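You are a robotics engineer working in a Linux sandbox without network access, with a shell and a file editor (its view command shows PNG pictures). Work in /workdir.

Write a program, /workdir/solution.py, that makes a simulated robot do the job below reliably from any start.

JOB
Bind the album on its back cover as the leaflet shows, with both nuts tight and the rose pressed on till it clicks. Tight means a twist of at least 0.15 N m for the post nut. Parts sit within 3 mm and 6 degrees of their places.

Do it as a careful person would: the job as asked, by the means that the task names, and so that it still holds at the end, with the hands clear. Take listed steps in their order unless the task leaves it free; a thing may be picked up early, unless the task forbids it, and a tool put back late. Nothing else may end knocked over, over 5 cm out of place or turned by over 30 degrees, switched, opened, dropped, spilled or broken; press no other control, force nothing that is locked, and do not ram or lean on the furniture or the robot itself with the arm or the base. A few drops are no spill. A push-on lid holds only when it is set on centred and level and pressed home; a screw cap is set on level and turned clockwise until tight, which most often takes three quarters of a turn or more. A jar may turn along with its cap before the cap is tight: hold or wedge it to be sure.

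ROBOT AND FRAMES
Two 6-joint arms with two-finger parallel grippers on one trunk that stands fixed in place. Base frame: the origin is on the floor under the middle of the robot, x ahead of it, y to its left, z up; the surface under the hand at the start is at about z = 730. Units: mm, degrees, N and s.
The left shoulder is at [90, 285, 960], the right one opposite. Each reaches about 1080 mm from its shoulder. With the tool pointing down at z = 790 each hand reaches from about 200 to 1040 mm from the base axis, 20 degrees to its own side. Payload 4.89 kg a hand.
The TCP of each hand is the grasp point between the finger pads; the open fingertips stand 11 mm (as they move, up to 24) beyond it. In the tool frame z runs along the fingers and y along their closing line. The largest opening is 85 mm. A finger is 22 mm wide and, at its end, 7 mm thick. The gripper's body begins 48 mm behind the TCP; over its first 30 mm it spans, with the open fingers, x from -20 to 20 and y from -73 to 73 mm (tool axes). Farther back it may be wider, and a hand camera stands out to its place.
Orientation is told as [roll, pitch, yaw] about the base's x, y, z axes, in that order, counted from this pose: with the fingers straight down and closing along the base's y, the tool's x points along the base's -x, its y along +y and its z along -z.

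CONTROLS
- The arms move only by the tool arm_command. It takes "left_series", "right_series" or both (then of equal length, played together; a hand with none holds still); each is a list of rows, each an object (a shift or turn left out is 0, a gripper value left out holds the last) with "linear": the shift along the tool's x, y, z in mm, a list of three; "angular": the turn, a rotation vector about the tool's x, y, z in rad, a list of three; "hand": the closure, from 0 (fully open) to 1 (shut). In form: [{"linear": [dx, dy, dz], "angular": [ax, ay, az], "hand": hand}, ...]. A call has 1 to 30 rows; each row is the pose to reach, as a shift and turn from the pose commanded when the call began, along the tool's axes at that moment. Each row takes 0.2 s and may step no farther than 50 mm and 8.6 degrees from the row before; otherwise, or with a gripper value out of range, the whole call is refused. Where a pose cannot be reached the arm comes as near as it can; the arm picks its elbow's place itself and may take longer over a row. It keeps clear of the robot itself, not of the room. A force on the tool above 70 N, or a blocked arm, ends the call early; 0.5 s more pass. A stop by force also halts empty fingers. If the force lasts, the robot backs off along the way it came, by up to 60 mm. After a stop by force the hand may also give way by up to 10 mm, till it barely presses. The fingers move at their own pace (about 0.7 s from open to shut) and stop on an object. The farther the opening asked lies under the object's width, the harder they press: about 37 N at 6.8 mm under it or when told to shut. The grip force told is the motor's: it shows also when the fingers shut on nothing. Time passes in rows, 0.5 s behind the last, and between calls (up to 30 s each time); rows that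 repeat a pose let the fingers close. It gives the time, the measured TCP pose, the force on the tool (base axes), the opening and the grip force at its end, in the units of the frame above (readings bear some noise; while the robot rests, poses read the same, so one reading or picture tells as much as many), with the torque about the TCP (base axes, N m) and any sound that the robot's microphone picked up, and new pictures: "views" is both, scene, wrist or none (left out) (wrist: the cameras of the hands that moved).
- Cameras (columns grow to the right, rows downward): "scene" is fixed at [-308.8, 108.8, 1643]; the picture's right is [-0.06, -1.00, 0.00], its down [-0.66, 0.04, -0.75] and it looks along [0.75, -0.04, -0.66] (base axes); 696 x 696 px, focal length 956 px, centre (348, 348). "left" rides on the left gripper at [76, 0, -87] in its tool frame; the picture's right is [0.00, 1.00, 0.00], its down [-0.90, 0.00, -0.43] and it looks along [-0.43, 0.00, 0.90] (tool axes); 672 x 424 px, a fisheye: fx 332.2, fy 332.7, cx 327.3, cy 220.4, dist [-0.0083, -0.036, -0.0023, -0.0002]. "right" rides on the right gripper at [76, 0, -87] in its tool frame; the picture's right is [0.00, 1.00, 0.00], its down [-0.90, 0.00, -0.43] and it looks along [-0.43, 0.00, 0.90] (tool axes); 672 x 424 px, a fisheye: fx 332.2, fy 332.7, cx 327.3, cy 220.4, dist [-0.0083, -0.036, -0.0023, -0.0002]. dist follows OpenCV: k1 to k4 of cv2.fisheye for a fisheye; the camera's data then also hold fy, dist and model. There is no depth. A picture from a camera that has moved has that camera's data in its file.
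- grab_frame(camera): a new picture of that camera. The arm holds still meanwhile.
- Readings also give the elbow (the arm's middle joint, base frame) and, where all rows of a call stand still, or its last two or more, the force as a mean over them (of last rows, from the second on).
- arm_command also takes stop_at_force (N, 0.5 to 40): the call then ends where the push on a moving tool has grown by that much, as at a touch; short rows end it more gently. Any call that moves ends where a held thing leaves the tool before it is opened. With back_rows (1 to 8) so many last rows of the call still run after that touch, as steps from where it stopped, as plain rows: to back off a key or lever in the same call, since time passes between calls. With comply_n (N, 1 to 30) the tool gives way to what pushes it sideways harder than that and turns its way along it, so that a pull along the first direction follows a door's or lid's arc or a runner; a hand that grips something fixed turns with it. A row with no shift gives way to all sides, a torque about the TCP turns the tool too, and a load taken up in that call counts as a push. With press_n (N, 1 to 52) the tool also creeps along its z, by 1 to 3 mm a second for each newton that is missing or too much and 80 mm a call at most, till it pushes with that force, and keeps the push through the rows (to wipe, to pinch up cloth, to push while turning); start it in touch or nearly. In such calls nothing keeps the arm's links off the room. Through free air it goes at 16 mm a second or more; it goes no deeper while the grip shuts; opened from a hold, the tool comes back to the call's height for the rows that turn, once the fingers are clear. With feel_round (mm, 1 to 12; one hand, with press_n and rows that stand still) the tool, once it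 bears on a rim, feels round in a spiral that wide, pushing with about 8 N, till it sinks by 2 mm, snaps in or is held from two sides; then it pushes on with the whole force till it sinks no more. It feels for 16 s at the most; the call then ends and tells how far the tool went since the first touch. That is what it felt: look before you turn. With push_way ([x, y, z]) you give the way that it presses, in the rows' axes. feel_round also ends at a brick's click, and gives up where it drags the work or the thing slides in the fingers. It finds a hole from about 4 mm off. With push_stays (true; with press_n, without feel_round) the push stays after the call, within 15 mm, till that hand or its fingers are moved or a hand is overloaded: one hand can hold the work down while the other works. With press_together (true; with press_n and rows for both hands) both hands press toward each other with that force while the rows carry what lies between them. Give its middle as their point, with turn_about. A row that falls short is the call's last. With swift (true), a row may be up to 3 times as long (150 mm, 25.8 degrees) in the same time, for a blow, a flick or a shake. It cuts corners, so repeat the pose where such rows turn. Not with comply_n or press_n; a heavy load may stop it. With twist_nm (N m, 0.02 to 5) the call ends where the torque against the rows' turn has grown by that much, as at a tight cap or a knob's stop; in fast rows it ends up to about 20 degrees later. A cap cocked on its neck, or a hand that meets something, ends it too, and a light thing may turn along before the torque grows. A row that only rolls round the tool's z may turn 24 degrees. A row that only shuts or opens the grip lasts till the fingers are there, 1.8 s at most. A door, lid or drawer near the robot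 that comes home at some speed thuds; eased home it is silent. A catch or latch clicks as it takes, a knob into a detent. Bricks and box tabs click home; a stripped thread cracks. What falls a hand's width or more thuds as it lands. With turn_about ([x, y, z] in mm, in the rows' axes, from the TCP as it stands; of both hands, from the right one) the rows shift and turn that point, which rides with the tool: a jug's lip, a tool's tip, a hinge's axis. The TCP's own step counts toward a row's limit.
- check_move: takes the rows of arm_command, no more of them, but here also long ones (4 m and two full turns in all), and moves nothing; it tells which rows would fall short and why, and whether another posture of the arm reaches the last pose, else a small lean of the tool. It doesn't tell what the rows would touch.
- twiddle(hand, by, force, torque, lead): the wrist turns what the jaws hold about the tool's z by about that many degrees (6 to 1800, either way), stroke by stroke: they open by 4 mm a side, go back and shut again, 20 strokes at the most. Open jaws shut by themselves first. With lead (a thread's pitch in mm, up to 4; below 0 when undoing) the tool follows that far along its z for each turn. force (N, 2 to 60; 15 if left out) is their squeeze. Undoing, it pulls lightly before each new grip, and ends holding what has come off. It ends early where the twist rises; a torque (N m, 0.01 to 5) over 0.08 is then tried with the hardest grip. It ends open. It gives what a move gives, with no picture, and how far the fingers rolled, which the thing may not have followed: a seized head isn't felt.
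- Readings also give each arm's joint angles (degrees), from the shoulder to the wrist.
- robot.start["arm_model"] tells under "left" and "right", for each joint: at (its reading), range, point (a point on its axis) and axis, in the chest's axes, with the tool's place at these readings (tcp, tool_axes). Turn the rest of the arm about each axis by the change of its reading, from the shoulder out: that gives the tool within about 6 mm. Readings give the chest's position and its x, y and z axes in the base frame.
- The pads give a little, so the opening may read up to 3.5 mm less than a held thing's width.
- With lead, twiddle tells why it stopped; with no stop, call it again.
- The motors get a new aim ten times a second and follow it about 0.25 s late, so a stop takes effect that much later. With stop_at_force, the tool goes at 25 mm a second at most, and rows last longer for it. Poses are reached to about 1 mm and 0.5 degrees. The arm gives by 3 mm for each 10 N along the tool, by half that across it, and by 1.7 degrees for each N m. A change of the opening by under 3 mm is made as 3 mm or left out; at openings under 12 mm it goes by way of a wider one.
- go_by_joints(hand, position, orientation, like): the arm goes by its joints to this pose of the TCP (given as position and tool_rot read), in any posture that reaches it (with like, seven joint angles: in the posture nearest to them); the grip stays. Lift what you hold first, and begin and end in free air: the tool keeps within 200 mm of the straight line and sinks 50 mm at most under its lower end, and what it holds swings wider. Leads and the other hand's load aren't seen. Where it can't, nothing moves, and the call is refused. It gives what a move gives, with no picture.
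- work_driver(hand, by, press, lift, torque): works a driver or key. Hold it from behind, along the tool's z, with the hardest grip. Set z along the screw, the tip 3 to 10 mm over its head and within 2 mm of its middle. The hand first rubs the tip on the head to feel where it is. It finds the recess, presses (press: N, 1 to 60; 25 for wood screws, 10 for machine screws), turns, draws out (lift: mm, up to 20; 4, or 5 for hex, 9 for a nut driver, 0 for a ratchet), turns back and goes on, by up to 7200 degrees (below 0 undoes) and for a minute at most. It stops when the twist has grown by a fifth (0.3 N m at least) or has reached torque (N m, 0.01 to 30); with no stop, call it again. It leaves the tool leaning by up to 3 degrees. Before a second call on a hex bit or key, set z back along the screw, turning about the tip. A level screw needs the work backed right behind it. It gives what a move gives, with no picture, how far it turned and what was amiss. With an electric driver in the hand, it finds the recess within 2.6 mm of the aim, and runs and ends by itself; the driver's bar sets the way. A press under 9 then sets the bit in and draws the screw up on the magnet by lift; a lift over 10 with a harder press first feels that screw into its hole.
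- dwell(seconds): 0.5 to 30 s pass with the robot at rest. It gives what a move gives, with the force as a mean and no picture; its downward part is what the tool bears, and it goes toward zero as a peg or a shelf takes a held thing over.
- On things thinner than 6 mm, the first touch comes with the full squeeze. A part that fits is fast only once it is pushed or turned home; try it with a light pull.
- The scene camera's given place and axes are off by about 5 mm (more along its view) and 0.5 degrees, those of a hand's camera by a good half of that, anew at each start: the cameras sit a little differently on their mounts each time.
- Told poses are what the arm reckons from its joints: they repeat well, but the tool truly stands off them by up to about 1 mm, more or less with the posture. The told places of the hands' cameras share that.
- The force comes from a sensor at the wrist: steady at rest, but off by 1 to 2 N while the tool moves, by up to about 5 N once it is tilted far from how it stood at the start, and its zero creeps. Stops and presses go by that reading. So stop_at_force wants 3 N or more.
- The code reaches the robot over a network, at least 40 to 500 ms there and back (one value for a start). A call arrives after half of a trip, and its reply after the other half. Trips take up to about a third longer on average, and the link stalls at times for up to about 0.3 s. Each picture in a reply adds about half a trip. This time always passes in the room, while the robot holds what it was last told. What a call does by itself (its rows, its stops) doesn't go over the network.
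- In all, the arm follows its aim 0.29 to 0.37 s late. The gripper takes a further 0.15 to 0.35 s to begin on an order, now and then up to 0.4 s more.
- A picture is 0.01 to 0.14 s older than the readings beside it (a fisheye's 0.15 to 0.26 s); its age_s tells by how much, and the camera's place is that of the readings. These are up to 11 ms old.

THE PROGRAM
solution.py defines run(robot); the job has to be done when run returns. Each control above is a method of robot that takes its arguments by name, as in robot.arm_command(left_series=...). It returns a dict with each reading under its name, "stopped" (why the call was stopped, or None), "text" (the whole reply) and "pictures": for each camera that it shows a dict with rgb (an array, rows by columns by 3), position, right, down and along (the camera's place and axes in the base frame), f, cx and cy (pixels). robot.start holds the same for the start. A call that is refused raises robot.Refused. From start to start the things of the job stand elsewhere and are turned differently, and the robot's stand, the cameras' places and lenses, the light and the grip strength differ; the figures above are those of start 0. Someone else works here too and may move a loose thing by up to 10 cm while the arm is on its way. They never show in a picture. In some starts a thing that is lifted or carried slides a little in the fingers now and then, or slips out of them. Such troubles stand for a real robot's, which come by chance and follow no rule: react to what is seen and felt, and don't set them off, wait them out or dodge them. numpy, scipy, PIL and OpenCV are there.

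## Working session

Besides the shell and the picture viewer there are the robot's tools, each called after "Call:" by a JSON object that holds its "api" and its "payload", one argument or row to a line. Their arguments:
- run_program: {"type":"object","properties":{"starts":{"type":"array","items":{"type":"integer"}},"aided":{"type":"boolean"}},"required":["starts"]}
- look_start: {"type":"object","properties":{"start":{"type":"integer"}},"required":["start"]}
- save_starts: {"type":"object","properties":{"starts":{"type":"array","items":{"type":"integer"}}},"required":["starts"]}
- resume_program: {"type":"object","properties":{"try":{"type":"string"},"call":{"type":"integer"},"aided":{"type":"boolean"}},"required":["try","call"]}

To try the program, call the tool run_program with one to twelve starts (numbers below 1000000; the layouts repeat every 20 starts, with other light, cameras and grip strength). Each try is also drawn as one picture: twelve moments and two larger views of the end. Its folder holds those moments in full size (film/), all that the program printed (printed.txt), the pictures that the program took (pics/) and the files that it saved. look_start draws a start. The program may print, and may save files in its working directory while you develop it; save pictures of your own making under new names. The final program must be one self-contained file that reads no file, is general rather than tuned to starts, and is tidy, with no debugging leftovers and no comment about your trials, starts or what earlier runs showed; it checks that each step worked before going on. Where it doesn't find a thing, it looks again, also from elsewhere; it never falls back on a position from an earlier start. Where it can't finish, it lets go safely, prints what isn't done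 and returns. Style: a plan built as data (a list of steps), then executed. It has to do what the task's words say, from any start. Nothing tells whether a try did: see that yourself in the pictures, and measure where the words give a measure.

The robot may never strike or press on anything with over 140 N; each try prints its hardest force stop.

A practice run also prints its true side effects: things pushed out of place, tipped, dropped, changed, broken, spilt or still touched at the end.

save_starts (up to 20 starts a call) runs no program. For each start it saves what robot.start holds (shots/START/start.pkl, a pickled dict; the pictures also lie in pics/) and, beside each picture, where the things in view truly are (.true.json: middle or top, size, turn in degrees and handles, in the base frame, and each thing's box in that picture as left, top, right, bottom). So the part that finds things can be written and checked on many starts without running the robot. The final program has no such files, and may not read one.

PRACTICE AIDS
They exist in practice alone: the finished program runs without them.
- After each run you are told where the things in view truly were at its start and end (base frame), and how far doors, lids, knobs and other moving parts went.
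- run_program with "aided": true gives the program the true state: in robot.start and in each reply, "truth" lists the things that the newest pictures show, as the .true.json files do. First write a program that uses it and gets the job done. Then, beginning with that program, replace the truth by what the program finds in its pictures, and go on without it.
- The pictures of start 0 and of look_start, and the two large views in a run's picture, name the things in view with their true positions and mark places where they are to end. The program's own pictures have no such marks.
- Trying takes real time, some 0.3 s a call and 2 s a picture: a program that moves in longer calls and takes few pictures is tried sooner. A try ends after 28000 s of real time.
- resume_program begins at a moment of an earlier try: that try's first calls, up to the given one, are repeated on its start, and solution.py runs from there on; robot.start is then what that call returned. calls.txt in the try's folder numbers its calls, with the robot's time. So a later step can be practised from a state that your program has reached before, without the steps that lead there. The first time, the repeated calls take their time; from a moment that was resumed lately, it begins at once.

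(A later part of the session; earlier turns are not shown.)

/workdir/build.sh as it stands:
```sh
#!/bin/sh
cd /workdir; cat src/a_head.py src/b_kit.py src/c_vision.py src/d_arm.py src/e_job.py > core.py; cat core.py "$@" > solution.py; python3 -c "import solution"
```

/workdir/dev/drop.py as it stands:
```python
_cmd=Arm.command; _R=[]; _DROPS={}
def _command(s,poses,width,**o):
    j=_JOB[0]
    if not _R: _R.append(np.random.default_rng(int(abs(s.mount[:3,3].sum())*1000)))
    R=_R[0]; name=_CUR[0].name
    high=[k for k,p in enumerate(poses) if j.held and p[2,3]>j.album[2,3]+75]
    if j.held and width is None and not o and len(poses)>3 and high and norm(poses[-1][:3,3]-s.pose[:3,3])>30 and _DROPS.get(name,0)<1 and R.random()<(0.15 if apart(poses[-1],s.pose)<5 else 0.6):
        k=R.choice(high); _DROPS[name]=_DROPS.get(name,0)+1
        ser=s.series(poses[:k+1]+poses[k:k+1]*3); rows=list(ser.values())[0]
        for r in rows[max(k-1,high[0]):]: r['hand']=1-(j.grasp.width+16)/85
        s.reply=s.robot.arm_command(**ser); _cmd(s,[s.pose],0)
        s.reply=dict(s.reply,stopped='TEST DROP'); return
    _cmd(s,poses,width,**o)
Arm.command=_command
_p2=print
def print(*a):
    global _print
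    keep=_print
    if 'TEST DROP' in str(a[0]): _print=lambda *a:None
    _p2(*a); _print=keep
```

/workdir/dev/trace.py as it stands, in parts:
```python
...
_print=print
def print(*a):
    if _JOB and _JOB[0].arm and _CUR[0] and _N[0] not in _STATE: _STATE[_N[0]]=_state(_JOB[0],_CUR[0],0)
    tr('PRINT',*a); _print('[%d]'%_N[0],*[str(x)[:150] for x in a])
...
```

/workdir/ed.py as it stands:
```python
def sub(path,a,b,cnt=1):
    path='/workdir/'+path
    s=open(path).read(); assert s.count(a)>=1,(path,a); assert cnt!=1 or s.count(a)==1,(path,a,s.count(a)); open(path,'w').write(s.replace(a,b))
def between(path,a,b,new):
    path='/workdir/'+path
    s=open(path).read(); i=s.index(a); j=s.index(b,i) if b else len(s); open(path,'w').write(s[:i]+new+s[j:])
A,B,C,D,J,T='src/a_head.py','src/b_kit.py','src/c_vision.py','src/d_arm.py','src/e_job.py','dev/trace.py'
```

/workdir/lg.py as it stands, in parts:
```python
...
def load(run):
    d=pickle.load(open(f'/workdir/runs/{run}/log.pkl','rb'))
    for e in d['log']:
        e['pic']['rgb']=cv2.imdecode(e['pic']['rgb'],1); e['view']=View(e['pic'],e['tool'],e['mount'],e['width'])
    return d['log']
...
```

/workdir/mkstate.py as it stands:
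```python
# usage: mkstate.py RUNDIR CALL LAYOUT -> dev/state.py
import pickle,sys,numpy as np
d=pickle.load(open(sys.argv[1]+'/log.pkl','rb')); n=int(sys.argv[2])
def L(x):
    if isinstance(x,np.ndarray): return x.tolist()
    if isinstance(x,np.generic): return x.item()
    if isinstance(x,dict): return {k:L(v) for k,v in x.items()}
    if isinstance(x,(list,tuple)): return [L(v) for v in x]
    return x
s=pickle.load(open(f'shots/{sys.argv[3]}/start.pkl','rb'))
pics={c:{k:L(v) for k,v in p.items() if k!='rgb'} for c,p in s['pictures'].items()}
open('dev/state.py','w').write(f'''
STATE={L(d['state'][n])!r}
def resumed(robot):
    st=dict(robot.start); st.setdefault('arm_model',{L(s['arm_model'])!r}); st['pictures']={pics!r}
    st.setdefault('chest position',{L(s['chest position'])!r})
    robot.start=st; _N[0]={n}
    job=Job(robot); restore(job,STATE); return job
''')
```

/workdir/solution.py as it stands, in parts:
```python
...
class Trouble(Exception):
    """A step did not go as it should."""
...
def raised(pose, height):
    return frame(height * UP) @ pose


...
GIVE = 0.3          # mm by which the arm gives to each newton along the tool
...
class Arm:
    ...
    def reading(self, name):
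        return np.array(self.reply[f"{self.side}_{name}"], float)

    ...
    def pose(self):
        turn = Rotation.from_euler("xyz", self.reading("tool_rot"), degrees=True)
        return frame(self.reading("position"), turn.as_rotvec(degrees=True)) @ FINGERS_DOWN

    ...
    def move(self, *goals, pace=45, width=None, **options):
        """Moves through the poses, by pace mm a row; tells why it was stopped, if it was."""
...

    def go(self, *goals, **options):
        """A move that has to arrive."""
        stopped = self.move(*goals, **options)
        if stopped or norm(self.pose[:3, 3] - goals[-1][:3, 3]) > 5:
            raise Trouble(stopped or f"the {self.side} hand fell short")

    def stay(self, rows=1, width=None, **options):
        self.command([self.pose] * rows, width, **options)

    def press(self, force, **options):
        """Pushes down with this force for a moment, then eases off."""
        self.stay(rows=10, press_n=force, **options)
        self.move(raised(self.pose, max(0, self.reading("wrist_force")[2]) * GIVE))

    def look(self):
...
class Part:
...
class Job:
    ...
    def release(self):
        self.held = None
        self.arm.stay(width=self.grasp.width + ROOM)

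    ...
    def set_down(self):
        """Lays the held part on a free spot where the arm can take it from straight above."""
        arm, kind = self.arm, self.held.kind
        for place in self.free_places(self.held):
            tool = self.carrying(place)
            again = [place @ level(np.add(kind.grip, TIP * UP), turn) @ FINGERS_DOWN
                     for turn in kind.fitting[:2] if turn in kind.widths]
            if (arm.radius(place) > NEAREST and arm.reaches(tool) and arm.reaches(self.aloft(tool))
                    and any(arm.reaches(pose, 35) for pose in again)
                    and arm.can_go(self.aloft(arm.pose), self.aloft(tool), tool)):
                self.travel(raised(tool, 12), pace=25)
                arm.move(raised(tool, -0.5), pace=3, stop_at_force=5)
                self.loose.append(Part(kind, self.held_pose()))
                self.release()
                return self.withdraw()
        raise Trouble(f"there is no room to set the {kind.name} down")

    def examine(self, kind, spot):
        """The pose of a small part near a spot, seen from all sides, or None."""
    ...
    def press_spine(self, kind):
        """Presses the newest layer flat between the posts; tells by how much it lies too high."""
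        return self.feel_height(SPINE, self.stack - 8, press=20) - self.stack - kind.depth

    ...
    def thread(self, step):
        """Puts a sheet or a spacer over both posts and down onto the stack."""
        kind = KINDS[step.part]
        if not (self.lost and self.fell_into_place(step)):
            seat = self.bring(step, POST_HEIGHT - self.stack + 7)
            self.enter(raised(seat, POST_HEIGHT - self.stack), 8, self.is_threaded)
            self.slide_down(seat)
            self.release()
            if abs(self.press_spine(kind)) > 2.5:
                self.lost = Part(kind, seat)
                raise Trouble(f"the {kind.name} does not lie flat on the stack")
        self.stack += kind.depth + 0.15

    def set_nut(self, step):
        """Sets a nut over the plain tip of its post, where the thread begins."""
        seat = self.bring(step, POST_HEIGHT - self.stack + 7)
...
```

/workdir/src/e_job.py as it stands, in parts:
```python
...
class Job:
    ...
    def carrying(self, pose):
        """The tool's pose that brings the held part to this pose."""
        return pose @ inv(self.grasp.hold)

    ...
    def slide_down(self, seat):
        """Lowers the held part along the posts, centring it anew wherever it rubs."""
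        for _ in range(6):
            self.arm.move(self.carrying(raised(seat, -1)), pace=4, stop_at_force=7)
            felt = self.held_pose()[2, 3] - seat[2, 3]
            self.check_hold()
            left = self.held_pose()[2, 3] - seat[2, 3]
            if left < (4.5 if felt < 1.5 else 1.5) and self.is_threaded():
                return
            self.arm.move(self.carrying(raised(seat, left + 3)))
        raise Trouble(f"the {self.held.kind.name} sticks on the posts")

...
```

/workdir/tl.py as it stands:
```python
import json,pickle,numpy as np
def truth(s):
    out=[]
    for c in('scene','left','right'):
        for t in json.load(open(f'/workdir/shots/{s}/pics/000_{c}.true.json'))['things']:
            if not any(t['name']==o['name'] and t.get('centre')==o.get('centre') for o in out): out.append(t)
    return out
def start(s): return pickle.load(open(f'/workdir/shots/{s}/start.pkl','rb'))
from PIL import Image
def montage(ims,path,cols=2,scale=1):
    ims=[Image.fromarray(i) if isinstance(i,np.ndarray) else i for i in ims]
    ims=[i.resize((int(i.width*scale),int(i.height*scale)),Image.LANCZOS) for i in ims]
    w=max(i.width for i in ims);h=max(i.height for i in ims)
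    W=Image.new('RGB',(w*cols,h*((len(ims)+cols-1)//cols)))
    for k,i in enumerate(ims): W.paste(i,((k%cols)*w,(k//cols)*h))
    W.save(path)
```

Call:
{"api": "run_program", "payload": {
  "starts": [2,7],
  "aided": true
}}

```text
start 2: the program ran to its end; ended at 702 s after 383 calls; force stops 0; side effects: none; picture: runs/025_start2/film.png
truly, at the start (base frame, mm): green album page middle [587.0, 174.0, 742.0], turned 165.0 degrees; spine spacer middle [707.0, 117.0, 740.0], turned 141.0 degrees; yellow album page middle [877.0, -332.0, 742.0], turned -49.0 degrees; spine spacer middle [891.0, -134.0, 740.0], turned 174.0 degrees; pink album page middle [969.0, -240.0, 742.0], turned -43.0 degrees; spine spacer middle [425.0, -60.0, 740.0], turned -142.0 degrees; blue album page middle [447.0, 81.0, 742.0], turned -43.0 degrees; spine spacer middle [739.0, -268.0, 740.0], turned -164.0 degrees; front cover middle [636.0, -184.0, 742.0], turned -44.0 degrees; post nut middle [382.0, 18.0, 742.0], turned -63.0 degrees; post nut middle [496.0, -48.0, 742.0], turned -152.0 degrees; cover rose middle [771.0, -360.0, 745.0], turned 128.0 degrees; album project board middle [707.0, -113.0, 735.0], turned -45.0 degrees; back cover middle [728.0, -92.0, 767.0], turned -45.0 degrees
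truly, at the end (base frame, mm): green album page middle [728.0, -92.0, 746.0], turned -45.0 degrees; spine spacer middle [688.0, -52.0, 759.0], turned 136.0 degrees; yellow album page middle [729.0, -91.0, 757.0], turned -44.0 degrees; spine spacer middle [689.0, -52.0, 747.0], turned 135.0 degrees; pink album page middle [969.0, -240.0, 742.0], turned -43.0 degrees; spine spacer middle [425.0, -60.0, 740.0], turned -142.0 degrees; blue album page middle [447.0, 81.0, 742.0], turned -43.0 degrees; spine spacer middle [742.0, -268.0, 740.0], turned -164.0 degrees; front cover middle [637.0, -184.0, 742.0], turned -44.0 degrees; post nut middle [382.0, 19.0, 742.0], turned -63.0 degrees; post nut middle [497.0, -48.0, 742.0], turned -152.0 degrees; cover rose middle [772.0, -360.0, 745.0], turned 128.0 degrees; door lever middle [573.0, 801.0, 1021.0], turned to -0.0 degrees (shut 0.0, open 40.0)
truly, parts that move: door lever turns from 0 (shut) to 40 (open) degrees: -0 at the start, -0 to -0 on the way, -0 at the end
[179] put on the second spacer: the right hand fell short
[216] put on the second spacer: the spacer sticks on the posts
[257] put on the second spacer: the spacer sticks on the posts
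[295] put on the second spacer: the spacer sticks on the posts
[336] put on the second spacer: the spacer sticks on the posts
[377] put on the second spacer: the spacer sticks on the posts
[377] Not done: put on the second spacer; put on the pink page; put on the third spacer; put on the blue page; put on the fourth spacer; put on the front cover; screw

start 7: the program ran to its end; ended at 1046 s after 435 calls; force stops 0; side effects: none; picture: runs/025_start7/film.png
truly, at the start (base frame, mm): green album page middle [596.0, -217.0, 742.0], turned -174.0 degrees; spine spacer middle [550.0, -330.0, 740.0], turned -86.0 degrees; yellow album page middle [435.0, -755.0, 742.0], turned -94.0 degrees; spine spacer middle [610.0, -482.0, 740.0], turned 75.0 degrees; pink album page middle [605.0, -798.0, 742.0], turned -177.0 degrees; spine spacer middle [410.0, -330.0, 740.0], turned -93.0 degrees; blue album page middle [437.0, -175.0, 742.0], turned -96.0 degrees; spine spacer middle [410.0, -630.0, 740.0], turned -84.0 degrees; front cover middle [371.0, -518.0, 742.0], turned -76.0 degrees; post nut middle [332.0, -206.0, 742.0], turned -163.0 degrees; post nut middle [332.0, -261.0, 742.0], turned -126.0 degrees; cover rose middle [313.0, -664.0, 745.0], turned -71.0 degrees; album project board middle [470.0, -480.0, 735.0], turned -90.0 degrees; back cover middle [500.0, -480.0, 767.0], turned -90.0 degrees
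truly, at the end (base frame, mm): green album page middle [501.0, -479.0, 746.0], turned -90.0 degrees; spine spacer middle [501.0, -423.0, 770.0], turned -90.0 degrees; yellow album page middle [501.0, -479.0, 757.0], turned -90.0 degrees; spine spacer middle [501.0, -423.0, 781.0], turned 89.0 degrees; pink album page middle [501.0, -479.0, 768.0], turned -90.0 degrees; spine spacer middle [502.0, -423.0, 758.0], turned -90.0 degrees; blue album page middle [501.0, -479.0, 780.0], turned -91.0 degrees; spine spacer middle [502.0, -422.0, 747.0], turned -90.0 degrees; front cover middle [500.0, -480.0, 792.0], turned -91.0 degrees; post nut middle [532.0, -423.0, 795.0], turned 159.0 degrees; post nut middle [470.0, -423.0, 795.0], turned -153.0 degrees; cover rose middle [525.0, -526.0, 798.0], turned -90.0 degrees; back cover middle [500.0, -480.0, 767.0], turned -90.0 degrees; album project board middle [470.0, -480.0, 735.0], turned -90.0 degrees; album leaflet middle [820.0, -485.0, 863.0], turned -97.0 degrees
[324] screw on the first nut: stopped in row 5 (right hand): the held thing left the tool; the commanded pose is now the measured one
[433] The album is bound.
```

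```bash
cd /workdir && ./tr 025_start2 200 | awk -F'[][]' '$2>=140 && $2<=235'; grep spine runs/025_start7/trace.txt
```

```text
[141]   lined (0.17 -0.06 -0.14|0.2 0.3 -0.0)
[143]   hold (-1.98 -0.03 -25.24|0.5 5.9 -0.5) s0.58 w 25.6 F [ 0.1 -0.6 -0.1] at (0.50 -0.09 54.59|0.4 -0.1 -0.0)
[145]   hold (-1.96 0.20 -25.30|-0.0 6.4 -0.5) s0.60 w 25.6 F [ 0.  -0.7  2.6] at (-0.27 0.29 13.53|-0.5 0.6 -0.1)
[149]   >  {saf: 5} [687.7, -51.1, 778.3] [0.4, 0.0, 1.4] [0.02, 0.05, -0.02] 14.4 [' touch']
[150]   >  {'press_n': 20} [688.2, -50.9, 777.4] [-4.8, -2.8, 19.6] [-0.03, 0.17, -0.01] 14.7 []
[152]   felt ((-57, 0), 4.300000000000001) 13.70
[152]   spine -0.6
[152] DONE put on the yellow page t 323.0
[154] CHOOSE spacer right direct (0.00 0.00 -16.50|0.0 0.0 -90.0)
[156]   follow True (707.04 117.88 744.98|-7.5 0.3 -38.8) s1.00
[159]   follow True (707.01 118.11 745.05|-7.8 1.5 -39.1) s1.00
[162]   lifted (708.90 119.80 841.80|178.6 -7.7 -128.7) 19.8
[163]   hold (0.20 0.13 -16.23|0.5 -0.9 -90.1) s0.96 w 19.8 F [ 0.5  0.4 -0.6] at (-162.95 133.92 85.40|-7.2 0.5 6.2)
[165]   hold (0.27 0.11 -16.27|0.5 -0.0 -90.1) s0.81 w 19.8 F [0.3 0.2 0.5] at (-56.86 0.52 75.63|-0.1 1.0 0.0)
[168]   lined (0.17 -0.11 -0.27|0.2 0.4 0.0)
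[170]   hold (0.25 0.11 -16.38|0.5 -0.3 -90.2) s0.86 w 19.8 F [0.7 0.  0.6] at (-57.32 -0.11 60.72|0.0 -0.4 -0.0)
[172]   hold (-0.20 0.11 -15.51|0.0 0.3 -90.1) s0.80 w 19.8 F [ 0.1 -0.1  1.4] at (-57.18 -0.10 24.10|-0.4 0.7 -0.0)
[176]   >  {saf: 5} [687.2, -50.5, 786.7] [0.4, -0.2, 0.6] [0.03, 0.02, 0.0] 14.1 [' touch']
[177]   >  {'press_n': 20} [687.7, -50.4, 786.2] [-3.9, -2.7, 19.6] [0.01, 0.19, -0.07] 14.4 []
[179] PRINT put on the second spacer: the right hand fell short
[181] CHOOSE spacer right direct (0.00 0.00 -16.50|0.0 0.0 90.0)
[183]   follow True (739.03 -267.36 745.72|0.0 0.0 15.9) s1.00
[186]   follow True (739.02 -267.33 746.57|0.0 0.0 15.9) s1.00
[189]   lifted (738.70 -267.30 838.60|179.9 -0.1 105.8) 19.8
[190]   hold (0.56 0.05 -17.78|0.7 -0.8 89.9) s0.96 w 19.8 F [ 0.  -0.6 -0.2] at (132.66 -116.88 80.72|0.8 -0.9 60.7)
[192]   hold (0.55 0.06 -17.71|0.7 0.2 89.9) s0.81 w 19.8 F [ 0.6 -0.5  0.5] at (-57.13 0.11 76.50|0.3 0.5 179.8)
[196]   lined (0.44 0.50 -0.10|0.2 0.2 -0.3)
[198]   hold (0.57 0.04 -17.86|0.8 -0.3 89.9) s0.85 w 19.8 F [ 0.3 -0.1  0.6] at (-57.16 0.54 61.05|0.2 -0.8 -179.8)
[199]   >  {saf: 7} [687.4, -51.2, 789.8] [0.6, -0.7, 2.0] [0.16, 0.04, -0.02] 19.8 [' touch']
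[200]   hold (0.74 0.06 -17.94|0.9 -1.0 89.9) s0.72 w 19.8 F [0.6 0.  1.1] at (-57.68 -0.01 32.17|-0.1 -0.4 180.0)
[202]   >  {saf: 7} [687.1, -51.9, 790.0] [0.3, -0.8, 1.8] [0.13, 0.02, 0.0] 19.8 [' touch']
[203]   hold (0.74 0.07 -17.95|1.0 -0.9 89.8) s0.66 w 19.8 F [ 0.  -0.6  1.2] at (-56.48 -0.00 32.17|0.2 0.2 180.0)
[205]   >  {saf: 7} [686.8, -51.5, 789.8] [0.4, -0.4, 1.9] [0.06, 0.05, 0.01] 19.8 [' touch']
[206]   hold (0.73 0.06 -17.94|1.3 -0.9 89.8) s0.74 w 19.8 F [0.9 0.8 0.5] at (-57.65 -0.28 32.38|-0.0 0.0 179.9)
[208]   >  {saf: 7} [687.0, -52.0, 790.0] [0.7, 0.1, 2.0] [0.03, 0.07, -0.01] 19.8 [' touch']
[209]   hold (0.51 0.07 -17.48|1.7 0.5 89.9) s0.70 w 19.8 F [ 0.4 -0.3  0.7] at (-56.47 -0.25 32.53|0.7 1.4 179.8)
[211]   >  {saf: 7} [687.4, -51.7, 789.7] [0.2, -0.4, 2.4] [-0.01, 0.06, -0.04] 19.8 [' touch']
[212]   hold (1.01 0.10 -18.19|1.6 -0.8 89.8) s0.73 w 19.8 F [0.3 0.1 1.3] at (-56.74 0.87 31.55|-0.0 -1.1 -179.7)
[214]   >  {saf: 7} [686.2, -51.9, 789.8] [0.4, -0.7, 1.5] [0.08, 0.02, 0.0] 19.8 [' touch']
[215]   hold (1.07 0.08 -18.35|1.6 -1.4 89.8) s0.75 w 19.8 F [ 0.3 -0.6  0.9] at (-57.20 -0.05 31.49|-0.0 -0.6 179.7)
[216] PRINT put on the second spacer: the spacer sticks on the posts
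[222] CHOOSE spacer right direct (0.00 0.00 -16.50|0.0 0.0 90.0)
[224]   follow True (741.61 -267.44 745.54|0.0 0.0 15.6) s1.00
[227]   follow True (741.61 -267.46 745.11|0.0 0.0 15.7) s1.00
[230]   lifted (742.20 -267.30 839.00|180.0 -0.1 105.5) 19.8
[231]   hold (-0.13 0.07 -16.07|0.8 -0.9 90.2) s0.99 w 19.8 F [ 0.2 -0.3 -0.4] at (134.60 -114.00 82.83|0.9 -0.9 60.7)
[233]   hold (-0.14 0.05 -15.96|1.0 -0.2 90.1) s0.81 w 19.8 F [ 0.5 -0.6  0.5] at (-57.46 -0.61 76.34|0.4 0.7 179.7)
[77]   spine -0.5
[103]   spine -1.0
[133]   spine -0.5
[166]   spine -0.9
[203]   spine -0.3
[231]   spine -1.1
[263]   spine -0.4
[288]   spine -1.0
[313]   spine -0.7
```

```bash
cd /workdir && cat dev/go_on.py; sed -n 174,182p runs/025_start2/calls.txt; for s in 3 8; do ./tr 024_start$s 200 | grep -B4 "fell short" | head -12; done; ./py mkstate.py runs/025_start2 179 2; cat > dev/x1.py <<'EOF'
def experiment(robot):
    _print(robot.start['text'][:1500])
    r=robot.arm_command(right_series=[{'linear':[0,0,-22]},{'linear':[0,0,-46]}])
    _print(r['text'][:1500])
EOF
./build.sh dev/trace.py dev/x1.py
```

```text
def experiment(robot):
    job=resumed(robot)
    for step in PLAN[STATE.get('next',10):globals().get('UPTO',99)]+[LEAVE]:
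        if not job.carry_out(step): break
174 360.5 s arm_command
175 362.3 s arm_command
176 365.8 s arm_command
177 368.6 s arm_command
178 369.7 s arm_command
179 370.9 s arm_command
180 372.0 s arm_command
181 373.0 s check_move
182 378.1 s arm_command
[254]   hold (-2.69 0.21 -25.07|-0.7 10.9 0.2) s0.78 w 26.0 F [ 0.2  0.3 -0.9] at (-0.65 0.45 38.72|-0.8 10.8 -0.0)
[257]   hold (-2.70 -0.02 -25.08|-0.2 11.1 0.3) s0.77 w 26.0 F [0.9 0.6 3.3] at (0.32 -0.00 2.17|0.1 0.1 -0.0)
[261]   >  {saf: 5} [724.2, -15.6, 781.3] [-1.0, 0.0, 1.0] [-0.03, -0.08, 0.02] 13.5 [' touch']
[262]   >  {'press_n': 20} [724.7, -14.8, 780.7] [-2.8, -1.3, 19.4] [-0.02, -0.16, -0.01] 13.3 []
[264] PRINT put on the green page: the right hand fell short
[158]   hold (-1.92 0.17 -25.14|0.2 0.2 -0.2) s0.85 w 26.0 F [0.9 0.1 0.4] at (-0.46 0.61 53.85|-0.5 -0.1 0.1)
[160]   hold (-1.87 0.06 -25.21|0.3 0.4 -0.3) s0.84 w 26.0 F [0.8 0.6 3.5] at (0.47 -0.48 2.49|0.1 0.2 0.1)
[164]   >  {saf: 5} [688.4, 19.0, 780.8] [0.4, 0.7, 1.9] [-0.09, 0.09, -0.01] 13.6 [' touch']
[165]   >  {'press_n': 20} [689.3, 19.3, 780.2] [-2.1, 0.5, 19.8] [-0.07, 0.02, -0.05] 13.3 []
[167] PRINT put on the green page: the right hand fell short
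--
[279]   hold (-2.16 0.05 -25.34|-0.0 -1.8 -0.0) s0.79 w 26.0 F [0.  0.6 0.6] at (0.18 -0.12 54.03|-0.0 -0.1 0.0)
[281]   hold (-1.61 -0.08 -25.23|0.2 -1.0 -0.1) s0.88 w 26.0 F [0.4 0.2 1.7] at (0.27 0.04 2.92|0.2 0.5 -0.0)
[285]   >  {saf: 5} [688.5, 18.3, 780.8] [0.3, -0.1, 1.9] [-0.03, 0.11, 0.01] 13.6 [' touch']
[286]   >  {'press_n': 20} [689.3, 18.8, 780.3] [-1.2, 0.7, 19.5] [-0.13, 0.11, -0.05] 13.3 []
[288] PRINT put on the green page: the right hand fell short
```

Call:
{"api": "resume_program", "payload": {
  "try": "025_start2",
  "call": 178,
  "aided": true
}}

```text
start 2: the program ran to its end; ended at 371 s after 1 calls; force stops 0; side effects: none; picture: runs/026_start2/film.png
truly, at the start (base frame, mm): green album page middle [587.0, 174.0, 742.0], turned 165.0 degrees; spine spacer middle [707.0, 117.0, 740.0], turned 141.0 degrees; yellow album page middle [877.0, -332.0, 742.0], turned -49.0 degrees; spine spacer middle [891.0, -134.0, 740.0], turned 174.0 degrees; pink album page middle [969.0, -240.0, 742.0], turned -43.0 degrees; spine spacer middle [425.0, -60.0, 740.0], turned -142.0 degrees; blue album page middle [447.0, 81.0, 742.0], turned -43.0 degrees; spine spacer middle [739.0, -268.0, 740.0], turned -164.0 degrees; front cover middle [636.0, -184.0, 742.0], turned -44.0 degrees; post nut middle [382.0, 18.0, 742.0], turned -63.0 degrees; post nut middle [496.0, -48.0, 742.0], turned -152.0 degrees; cover rose middle [771.0, -360.0, 745.0], turned 128.0 degrees; album project board middle [707.0, -113.0, 735.0], turned -45.0 degrees; back cover middle [728.0, -92.0, 767.0], turned -45.0 degrees
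truly, at the end (base frame, mm): green album page middle [728.0, -91.0, 746.0], turned -45.0 degrees; spine spacer middle [688.0, -51.0, 759.0], turned 135.0 degrees; yellow album page middle [729.0, -90.0, 757.0], turned -45.0 degrees; spine spacer middle [689.0, -51.0, 747.0], turned 135.0 degrees; pink album page middle [969.0, -240.0, 742.0], turned -43.0 degrees; spine spacer middle [425.0, -60.0, 740.0], turned -142.0 degrees; blue album page middle [447.0, 81.0, 742.0], turned -43.0 degrees; spine spacer middle [739.0, -268.0, 740.0], turned -164.0 degrees; front cover middle [637.0, -184.0, 742.0], turned -44.0 degrees; post nut middle [382.0, 18.0, 742.0], turned -63.0 degrees; post nut middle [497.0, -48.0, 742.0], turned -152.0 degrees; cover rose middle [772.0, -360.0, 745.0], turned 128.0 degrees; back cover middle [729.0, -91.0, 767.0], turned -45.0 degrees; album project board middle [707.0, -113.0, 735.0], turned -45.0 degrees; album leaflet middle [991.0, 108.0, 863.0], turned -43.0 degrees; door lever middle [573.0, 801.0, 1021.0], turned to -0.0 degrees (shut 0.0, open 40.0)
truly, parts that move: door lever turns from 0 (shut) to 40 (open) degrees: -0 at the start, -0 to -0 on the way, -0 at the end
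clock: 369.7
left_position: [460.1, 462.1, 996.1]
left_tool_rot: [-0.1, -0.4, 0.1]
left_wrist_force: [-0.2, -0.4, -1.1]
left_torque: [0.07, -0.04, 0.0]
left_width: 85.1
left_grip_force: 0.1
left_joint angles: [-25.5, -12.1, 0.0, 122.7, 110.9, 89.8, -25.5]
left_elbow: [-17.0, 374.9, 1376.0]
right_position: [687.5, -50.4, 786.3]
right_tool_rot: [-0.2, 0.0, 44.5]
right_wrist_force: [0.0, -0.3, 8.5]
right_torque: [0.07, 0.02, -0.04]
right_width: 14.1
right_grip_force: 0.2
right_joint angles: [20.0, 45.0, 0.0, 81.5, 126.5, 90.2, -24.6]
right_elbow: [339.9, -311.0, 1261.0]
right joints allow a turn about the tool's z of: [200.0, -150.0]
chest position: [-0.0, -0.0, 960.0]
chest axes: [[1.0, 0.0, 0.0002], [0.0, 1.0, 0.0], [-0.0002, 0.0, 1.0]]
clock: 370.9
left_position: [460.2, 462.1, 996.0]
left_tool_rot: [-0.1, -0.3, 0.1]
left_wrist_force: [-0.4, -0.4, -1.0]
left_torque: [0.06, -0.06, 0.0]
left_width: 85.1
left_grip_force: 0.1
left_joint angles: [-25.5, -12.0, 0.0, 122.7, 110.9, 89.8, -25.5]
left_elbow: [-17.0, 374.9, 1376.0]
right_position: [687.4, -50.5, 827.7]
right_tool_rot: [-0.2, 0.1, 44.6]
right_wrist_force: [-0.1, -0.7, -0.2]
right_torque: [0.12, -0.01, -0.03]
right_width: 14.1
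right_grip_force: 0.0
right_joint angles: [20.0, 41.8, 0.0, 80.1, 121.9, 90.2, -24.7]
right_elbow: [323.9, -316.9, 1277.1]
right joints allow a turn about the tool's z of: [200.0, -150.0]
chest position: [0.2, -0.0, 960.0]
chest axes: [[1.0, 0.0, 0.0], [0.0, 1.0, 0.0], [0.0, 0.0, 1.0]]
```

```bash
cd /workdir && cat > /tmp/e.py <<'EOF'
from ed import *
between(D,'    def go(self','    def stay(','''    def go(self, *goals, **options):
        """A move that has to arrive."""
        for way in goals, goals[-1:]:
            stopped = self.move(*way, **options)
            if stopped:
                raise Trouble(stopped)
            off = norm(self.pose[:3, 3] - goals[-1][:3, 3])
            if not 3 < off < 15:
                break
        if off > 5:
            raise Trouble(f"the {self.side} hand fell short")

''')
sub(D,'''        self.move(raised(self.pose, max(0, self.reading("wrist_force")[2]) * GIVE))
''','''        for _ in range(3):
            push = self.reading("wrist_force")[2]
            if push > 4:
                self.move(raised(self.pose, push * GIVE))
''')
sub(J,'''            self.release()
            if abs(self.press_spine(kind)) > 2.5:
                self.lost = Part(kind, seat)
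                raise Trouble(f"the {kind.name} does not lie flat on the stack")
''','''            self.lost = Part(kind, seat)
            self.release()
            if abs(self.press_spine(kind)) > 2.5:
                raise Trouble(f"the {kind.name} does not lie flat on the stack")
            self.lost = None
''')
EOF
./py /tmp/e.py && ./build.sh && tail -5 solution.py
```

```text
            break
    else:
        print("The album is bound.")
    if not job.carry_out(LEAVE):
        print("Not done:", LEAVE.name)
```

Call:
{"api": "run_program", "payload": {
  "starts": [102,110]
}}

```text
start 102: the program ran to its end; ended at 1142 s after 480 calls; force stops 0; side effects: none; picture: runs/027_start102/film.png
truly, at the start (base frame, mm): green album page middle [587.0, 174.0, 742.0], turned 165.0 degrees; spine spacer middle [707.0, 117.0, 740.0], turned 141.0 degrees; yellow album page middle [877.0, -332.0, 742.0], turned -49.0 degrees; spine spacer middle [891.0, -134.0, 740.0], turned 174.0 degrees; pink album page middle [969.0, -240.0, 742.0], turned -43.0 degrees; spine spacer middle [425.0, -60.0, 740.0], turned -142.0 degrees; blue album page middle [447.0, 81.0, 742.0], turned -43.0 degrees; spine spacer middle [739.0, -268.0, 740.0], turned -164.0 degrees; front cover middle [636.0, -184.0, 742.0], turned -44.0 degrees; post nut middle [382.0, 18.0, 742.0], turned -63.0 degrees; post nut middle [496.0, -48.0, 742.0], turned -152.0 degrees; cover rose middle [771.0, -360.0, 745.0], turned 128.0 degrees; album project board middle [707.0, -113.0, 735.0], turned -45.0 degrees; back cover middle [728.0, -92.0, 767.0], turned -45.0 degrees; album leaflet middle [991.0, 108.0, 863.0], turned -43.0 degrees
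truly, at the end (base frame, mm): green album page middle [729.0, -93.0, 746.0], turned -45.0 degrees; spine spacer middle [689.0, -52.0, 747.0], turned 135.0 degrees; yellow album page middle [729.0, -91.0, 757.0], turned -44.0 degrees; spine spacer middle [689.0, -52.0, 758.0], turned 135.0 degrees; pink album page middle [729.0, -93.0, 768.0], turned -45.0 degrees; spine spacer middle [689.0, -52.0, 781.0], turned -45.0 degrees; blue album page middle [729.0, -91.0, 780.0], turned -45.0 degrees; spine spacer middle [688.0, -52.0, 770.0], turned -45.0 degrees; front cover middle [729.0, -92.0, 792.0], turned -45.0 degrees; post nut middle [667.0, -74.0, 795.0], turned -117.0 degrees; post nut middle [710.0, -30.0, 795.0], turned 171.0 degrees; cover rose middle [780.0, -106.0, 798.0], turned -45.0 degrees
put on the third spacer: the spacer sticks on the posts
The album is bound.

start 110: the program ran to its end; ended at 1016 s after 416 calls; force stops 0; side effects: none; picture: runs/027_start110/film.png
truly, at the start (base frame, mm): green album page middle [540.0, 172.0, 742.0], turned 136.0 degrees; spine spacer middle [661.0, 153.0, 740.0], turned 46.0 degrees; yellow album page middle [877.0, -332.0, 742.0], turned -49.0 degrees; spine spacer middle [897.0, -91.0, 740.0], turned -25.0 degrees; pink album page middle [970.0, -201.0, 742.0], turned -118.0 degrees; spine spacer middle [559.0, -50.0, 740.0], turned -48.0 degrees; blue album page middle [488.0, 57.0, 742.0], turned -48.0 degrees; spine spacer middle [770.0, -223.0, 740.0], turned 143.0 degrees; front cover middle [636.0, -184.0, 742.0], turned -44.0 degrees; post nut middle [425.0, -15.0, 742.0], turned -61.0 degrees; post nut middle [456.0, -39.0, 742.0], turned -45.0 degrees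; cover rose middle [825.0, -152.0, 745.0], turned 43.0 degrees; album project board middle [707.0, -113.0, 735.0], turned -45.0 degrees; back cover middle [728.0, -92.0, 767.0], turned -45.0 degrees
truly, at the end (base frame, mm): green album page middle [728.0, -92.0, 746.0], turned -44.0 degrees; spine spacer middle [688.0, -52.0, 770.0], turned 136.0 degrees; yellow album page middle [728.0, -92.0, 757.0], turned -44.0 degrees; spine spacer middle [688.0, -52.0, 781.0], turned -44.0 degrees; pink album page middle [729.0, -91.0, 768.0], turned -45.0 degrees; spine spacer middle [688.0, -51.0, 747.0], turned -44.0 degrees; blue album page middle [729.0, -91.0, 780.0], turned -44.0 degrees; spine spacer middle [688.0, -51.0, 758.0], turned 136.0 degrees; front cover middle [728.0, -91.0, 792.0], turned -45.0 degrees; post nut middle [710.0, -30.0, 795.0], turned -109.0 degrees; post nut middle [666.0, -74.0, 795.0], turned -67.0 degrees; cover rose middle [779.0, -105.0, 798.0], turned -45.0 degrees
put on the pink page: stopped in row 6 (right hand): the held thing left the tool; the commanded pose is now the measured one
The album is bound.
```

```bash
cd /workdir && cp -r src src_027 && cp solution.py src_027/solution_clean.py && ./build.sh dev/trace.py
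```

```text
(no output)
```

Call:
{"api": "run_program", "payload": {
  "starts": [102],
  "aided": true
}}

```text
start 102: the program ran to its end; ended at 1049 s after 419 calls; force stops 0; side effects: none; picture: runs/028_start102/film.png
truly, at the start (base frame, mm): green album page middle [587.0, 174.0, 742.0], turned 165.0 degrees; spine spacer middle [707.0, 117.0, 740.0], turned 141.0 degrees; yellow album page middle [877.0, -332.0, 742.0], turned -49.0 degrees; spine spacer middle [891.0, -134.0, 740.0], turned 174.0 degrees; pink album page middle [969.0, -240.0, 742.0], turned -43.0 degrees; spine spacer middle [425.0, -60.0, 740.0], turned -142.0 degrees; blue album page middle [447.0, 81.0, 742.0], turned -43.0 degrees; spine spacer middle [739.0, -268.0, 740.0], turned -164.0 degrees; front cover middle [636.0, -184.0, 742.0], turned -44.0 degrees; post nut middle [382.0, 18.0, 742.0], turned -63.0 degrees; post nut middle [496.0, -48.0, 742.0], turned -152.0 degrees; cover rose middle [771.0, -360.0, 745.0], turned 128.0 degrees; album project board middle [707.0, -113.0, 735.0], turned -45.0 degrees; back cover middle [728.0, -92.0, 767.0], turned -45.0 degrees; album leaflet middle [991.0, 108.0, 863.0], turned -43.0 degrees
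truly, at the end (base frame, mm): green album page middle [729.0, -91.0, 746.0], turned -45.0 degrees; spine spacer middle [688.0, -51.0, 770.0], turned 135.0 degrees; yellow album page middle [729.0, -91.0, 757.0], turned -45.0 degrees; spine spacer middle [689.0, -50.0, 747.0], turned 135.0 degrees; pink album page middle [729.0, -91.0, 768.0], turned -45.0 degrees; spine spacer middle [688.0, -51.0, 781.0], turned -45.0 degrees; blue album page middle [729.0, -91.0, 780.0], turned -45.0 degrees; spine spacer middle [689.0, -51.0, 758.0], turned -45.0 degrees; front cover middle [729.0, -91.0, 792.0], turned -45.0 degrees; post nut middle [667.0, -73.0, 795.0], turned -117.0 degrees; post nut middle [710.0, -29.0, 795.0], turned 177.0 degrees; cover rose middle [780.0, -105.0, 798.0], turned -44.0 degrees
[416] The album is bound.
```

```bash
cd /workdir && cat lg.py | head -40; cat > /tmp/p.py <<'EOF'
import json,glob
for f in sorted(glob.glob('/workdir/runs/027_start102/pics/*.json')):
    if 'true' in f: continue
    j=json.load(open(f)); n=int(f.split('/')[-1][:3])
    if 215<n<400: print(f.split('/')[-1], [round(x,1) for x in j['position']])
EOF
python3 /tmp/p.py
```

```text
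import pickle,cv2,numpy as np
from core import *
from tl import montage
np.set_printoptions(precision=2, suppress=True, linewidth=200)
def ps(T): return '(%.2f %.2f %.2f|%.1f %.1f %.1f)'%(*T[:3,3],*Rotation.from_matrix(T[:3,:3]).as_euler('xyz',degrees=True))
def load(run):
    d=pickle.load(open(f'/workdir/runs/{run}/log.pkl','rb'))
    for e in d['log']:
        e['pic']['rgb']=cv2.imdecode(e['pic']['rgb'],1); e['view']=View(e['pic'],e['tool'],e['mount'],e['width'])
    return d['log']
def draw(view,shape,pose,scale=2,crop=True):
    im=cv2.resize(view.picture['rgb'],None,fx=scale,fy=scale,interpolation=cv2.INTER_CUBIC)
    e=find_edges(shape,view,pose,2); px=view.project(apply(pose,shape.points)); err=misfit(e,px,0)
    for p,w,s,r in zip(px,e.weights,e.shown,err):
        c=(0,0,255) if not s else (0,255,0) if w>0.1 and abs(r)<1.1 else (255,0,0)
        cv2.circle(im,tuple(((p+0.5)*scale-0.5).round().astype(int).tolist()),2,c,-1)
    if crop:
        lo=np.maximum(px.min(0)-25,0)*scale;hi=(px.max(0)+25)*scale
        im=im[int(lo[1]):int(hi[1]),int(lo[0]):int(hi[0])]
    return im
217_right.json [896.0, -173.5, 912.0]
221_right.json [901.2, -179.1, 866.4]
225_right.json [903.8, -180.5, 915.7]
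234_right.json [877.2, -196.9, 921.5]
237_right.json [876.7, -197.5, 876.4]
241_right.json [877.8, -196.6, 926.2]
243_right.json [673.3, -40.1, 922.8]
247_right.json [673.8, -40.1, 907.2]
249_right.json [674.8, -39.6, 878.9]
262_right.json [718.4, -193.1, 921.4]
265_right.json [717.1, -194.2, 874.9]
269_right.json [716.2, -193.5, 926.3]
272_right.json [630.0, -107.4, 919.2]
278_right.json [630.1, -107.5, 903.9]
280_right.json [630.8, -107.1, 899.8]
283_right.json [629.5, -107.9, 898.5]
286_right.json [629.4, -108.3, 898.6]
289_right.json [629.5, -108.2, 898.2]
293_right.json [628.4, -108.2, 898.0]
296_right.json [628.2, -109.3, 897.2]
305_right.json [718.9, -194.9, 922.5]
308_right.json [720.1, -195.2, 874.6]
313_right.json [718.9, -195.6, 926.7]
315_right.json [630.7, -105.4, 920.6]
321_right.json [632.9, -107.8, 906.0]
323_right.json [631.9, -107.1, 879.5]
335_right.json [391.3, 132.0, 923.4]
338_right.json [391.3, 131.1, 876.1]
342_right.json [392.1, 130.7, 926.5]
345_right.json [672.5, -39.3, 920.6]
350_right.json [672.1, -39.8, 904.9]
352_right.json [673.6, -39.3, 889.0]
365_right.json [327.3, -50.1, 927.1]
368_right.json [338.7, -40.8, 866.8]
372_right.json [346.2, -32.5, 931.0]
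374_right.json [633.2, -105.3, 921.1]
381_right.json [632.8, -105.4, 906.4]
383_right.json [633.2, -106.0, 902.0]
386_right.json [632.2, -105.6, 890.8]
397_right.json [579.4, -139.6, 922.7]
```

```bash
cd /workdir && cat > /tmp/p.py <<'EOF'
from lg import *
ims=[cv2.imread(f'/workdir/runs/027_start102/pics/{n}_right.png')[...,::-1] for n in (272,278,280,283,296,321)]
montage(ims,'/workdir/v/a.png',2,1)
EOF
./py /tmp/p.py
```

```text
(no output)
```

View /workdir/v/a.png

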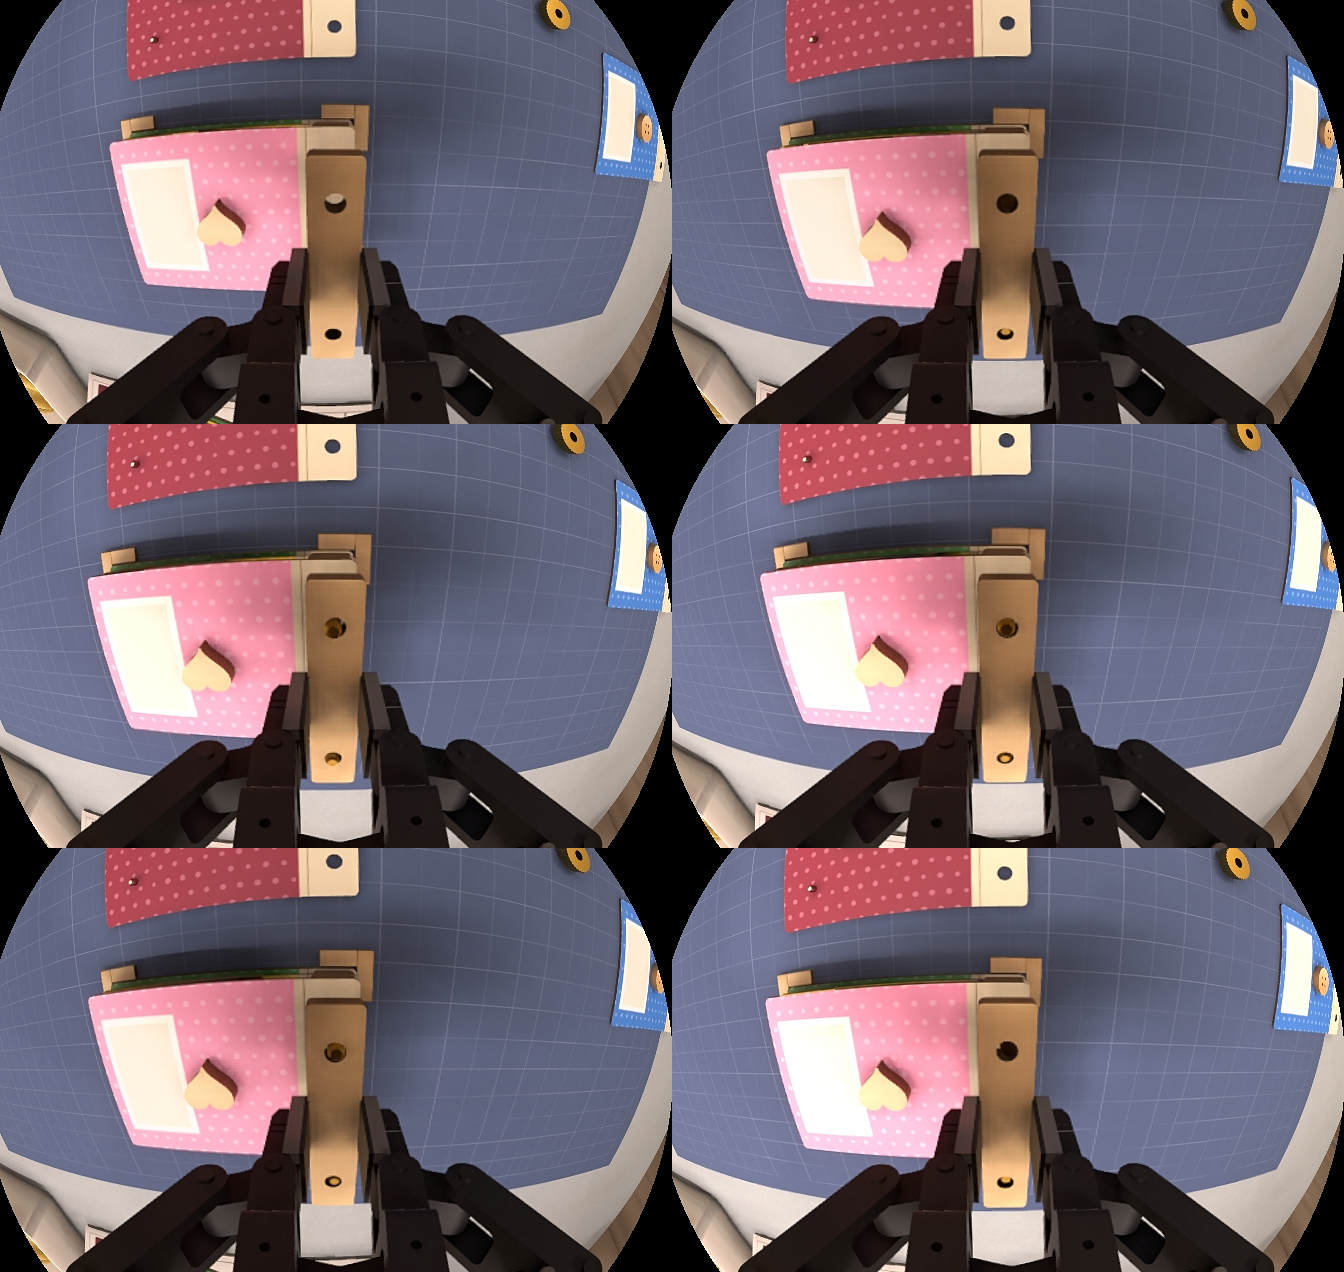

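```bash
cd /workdir && cat > /tmp/e.py <<'EOF'
from ed import *
sub(J,'''        for _ in range(6):
            self.arm.move(self.carrying(raised(seat, -1)), pace=4, stop_at_force=7)
''','''        for force in (7, 7, 10, 13, 16, 20):
            self.arm.move(self.carrying(raised(seat, -1)), pace=4, stop_at_force=force)
''')
EOF
./py /tmp/e.py; grep -n "for force in" src/e_job.py; ./build.sh dev/trace.py dev/drop.py
```

```text
550:        for force in (7, 7, 10, 13, 16, 20):
662:        for force in (10, 18, 27, 37, 48):
```

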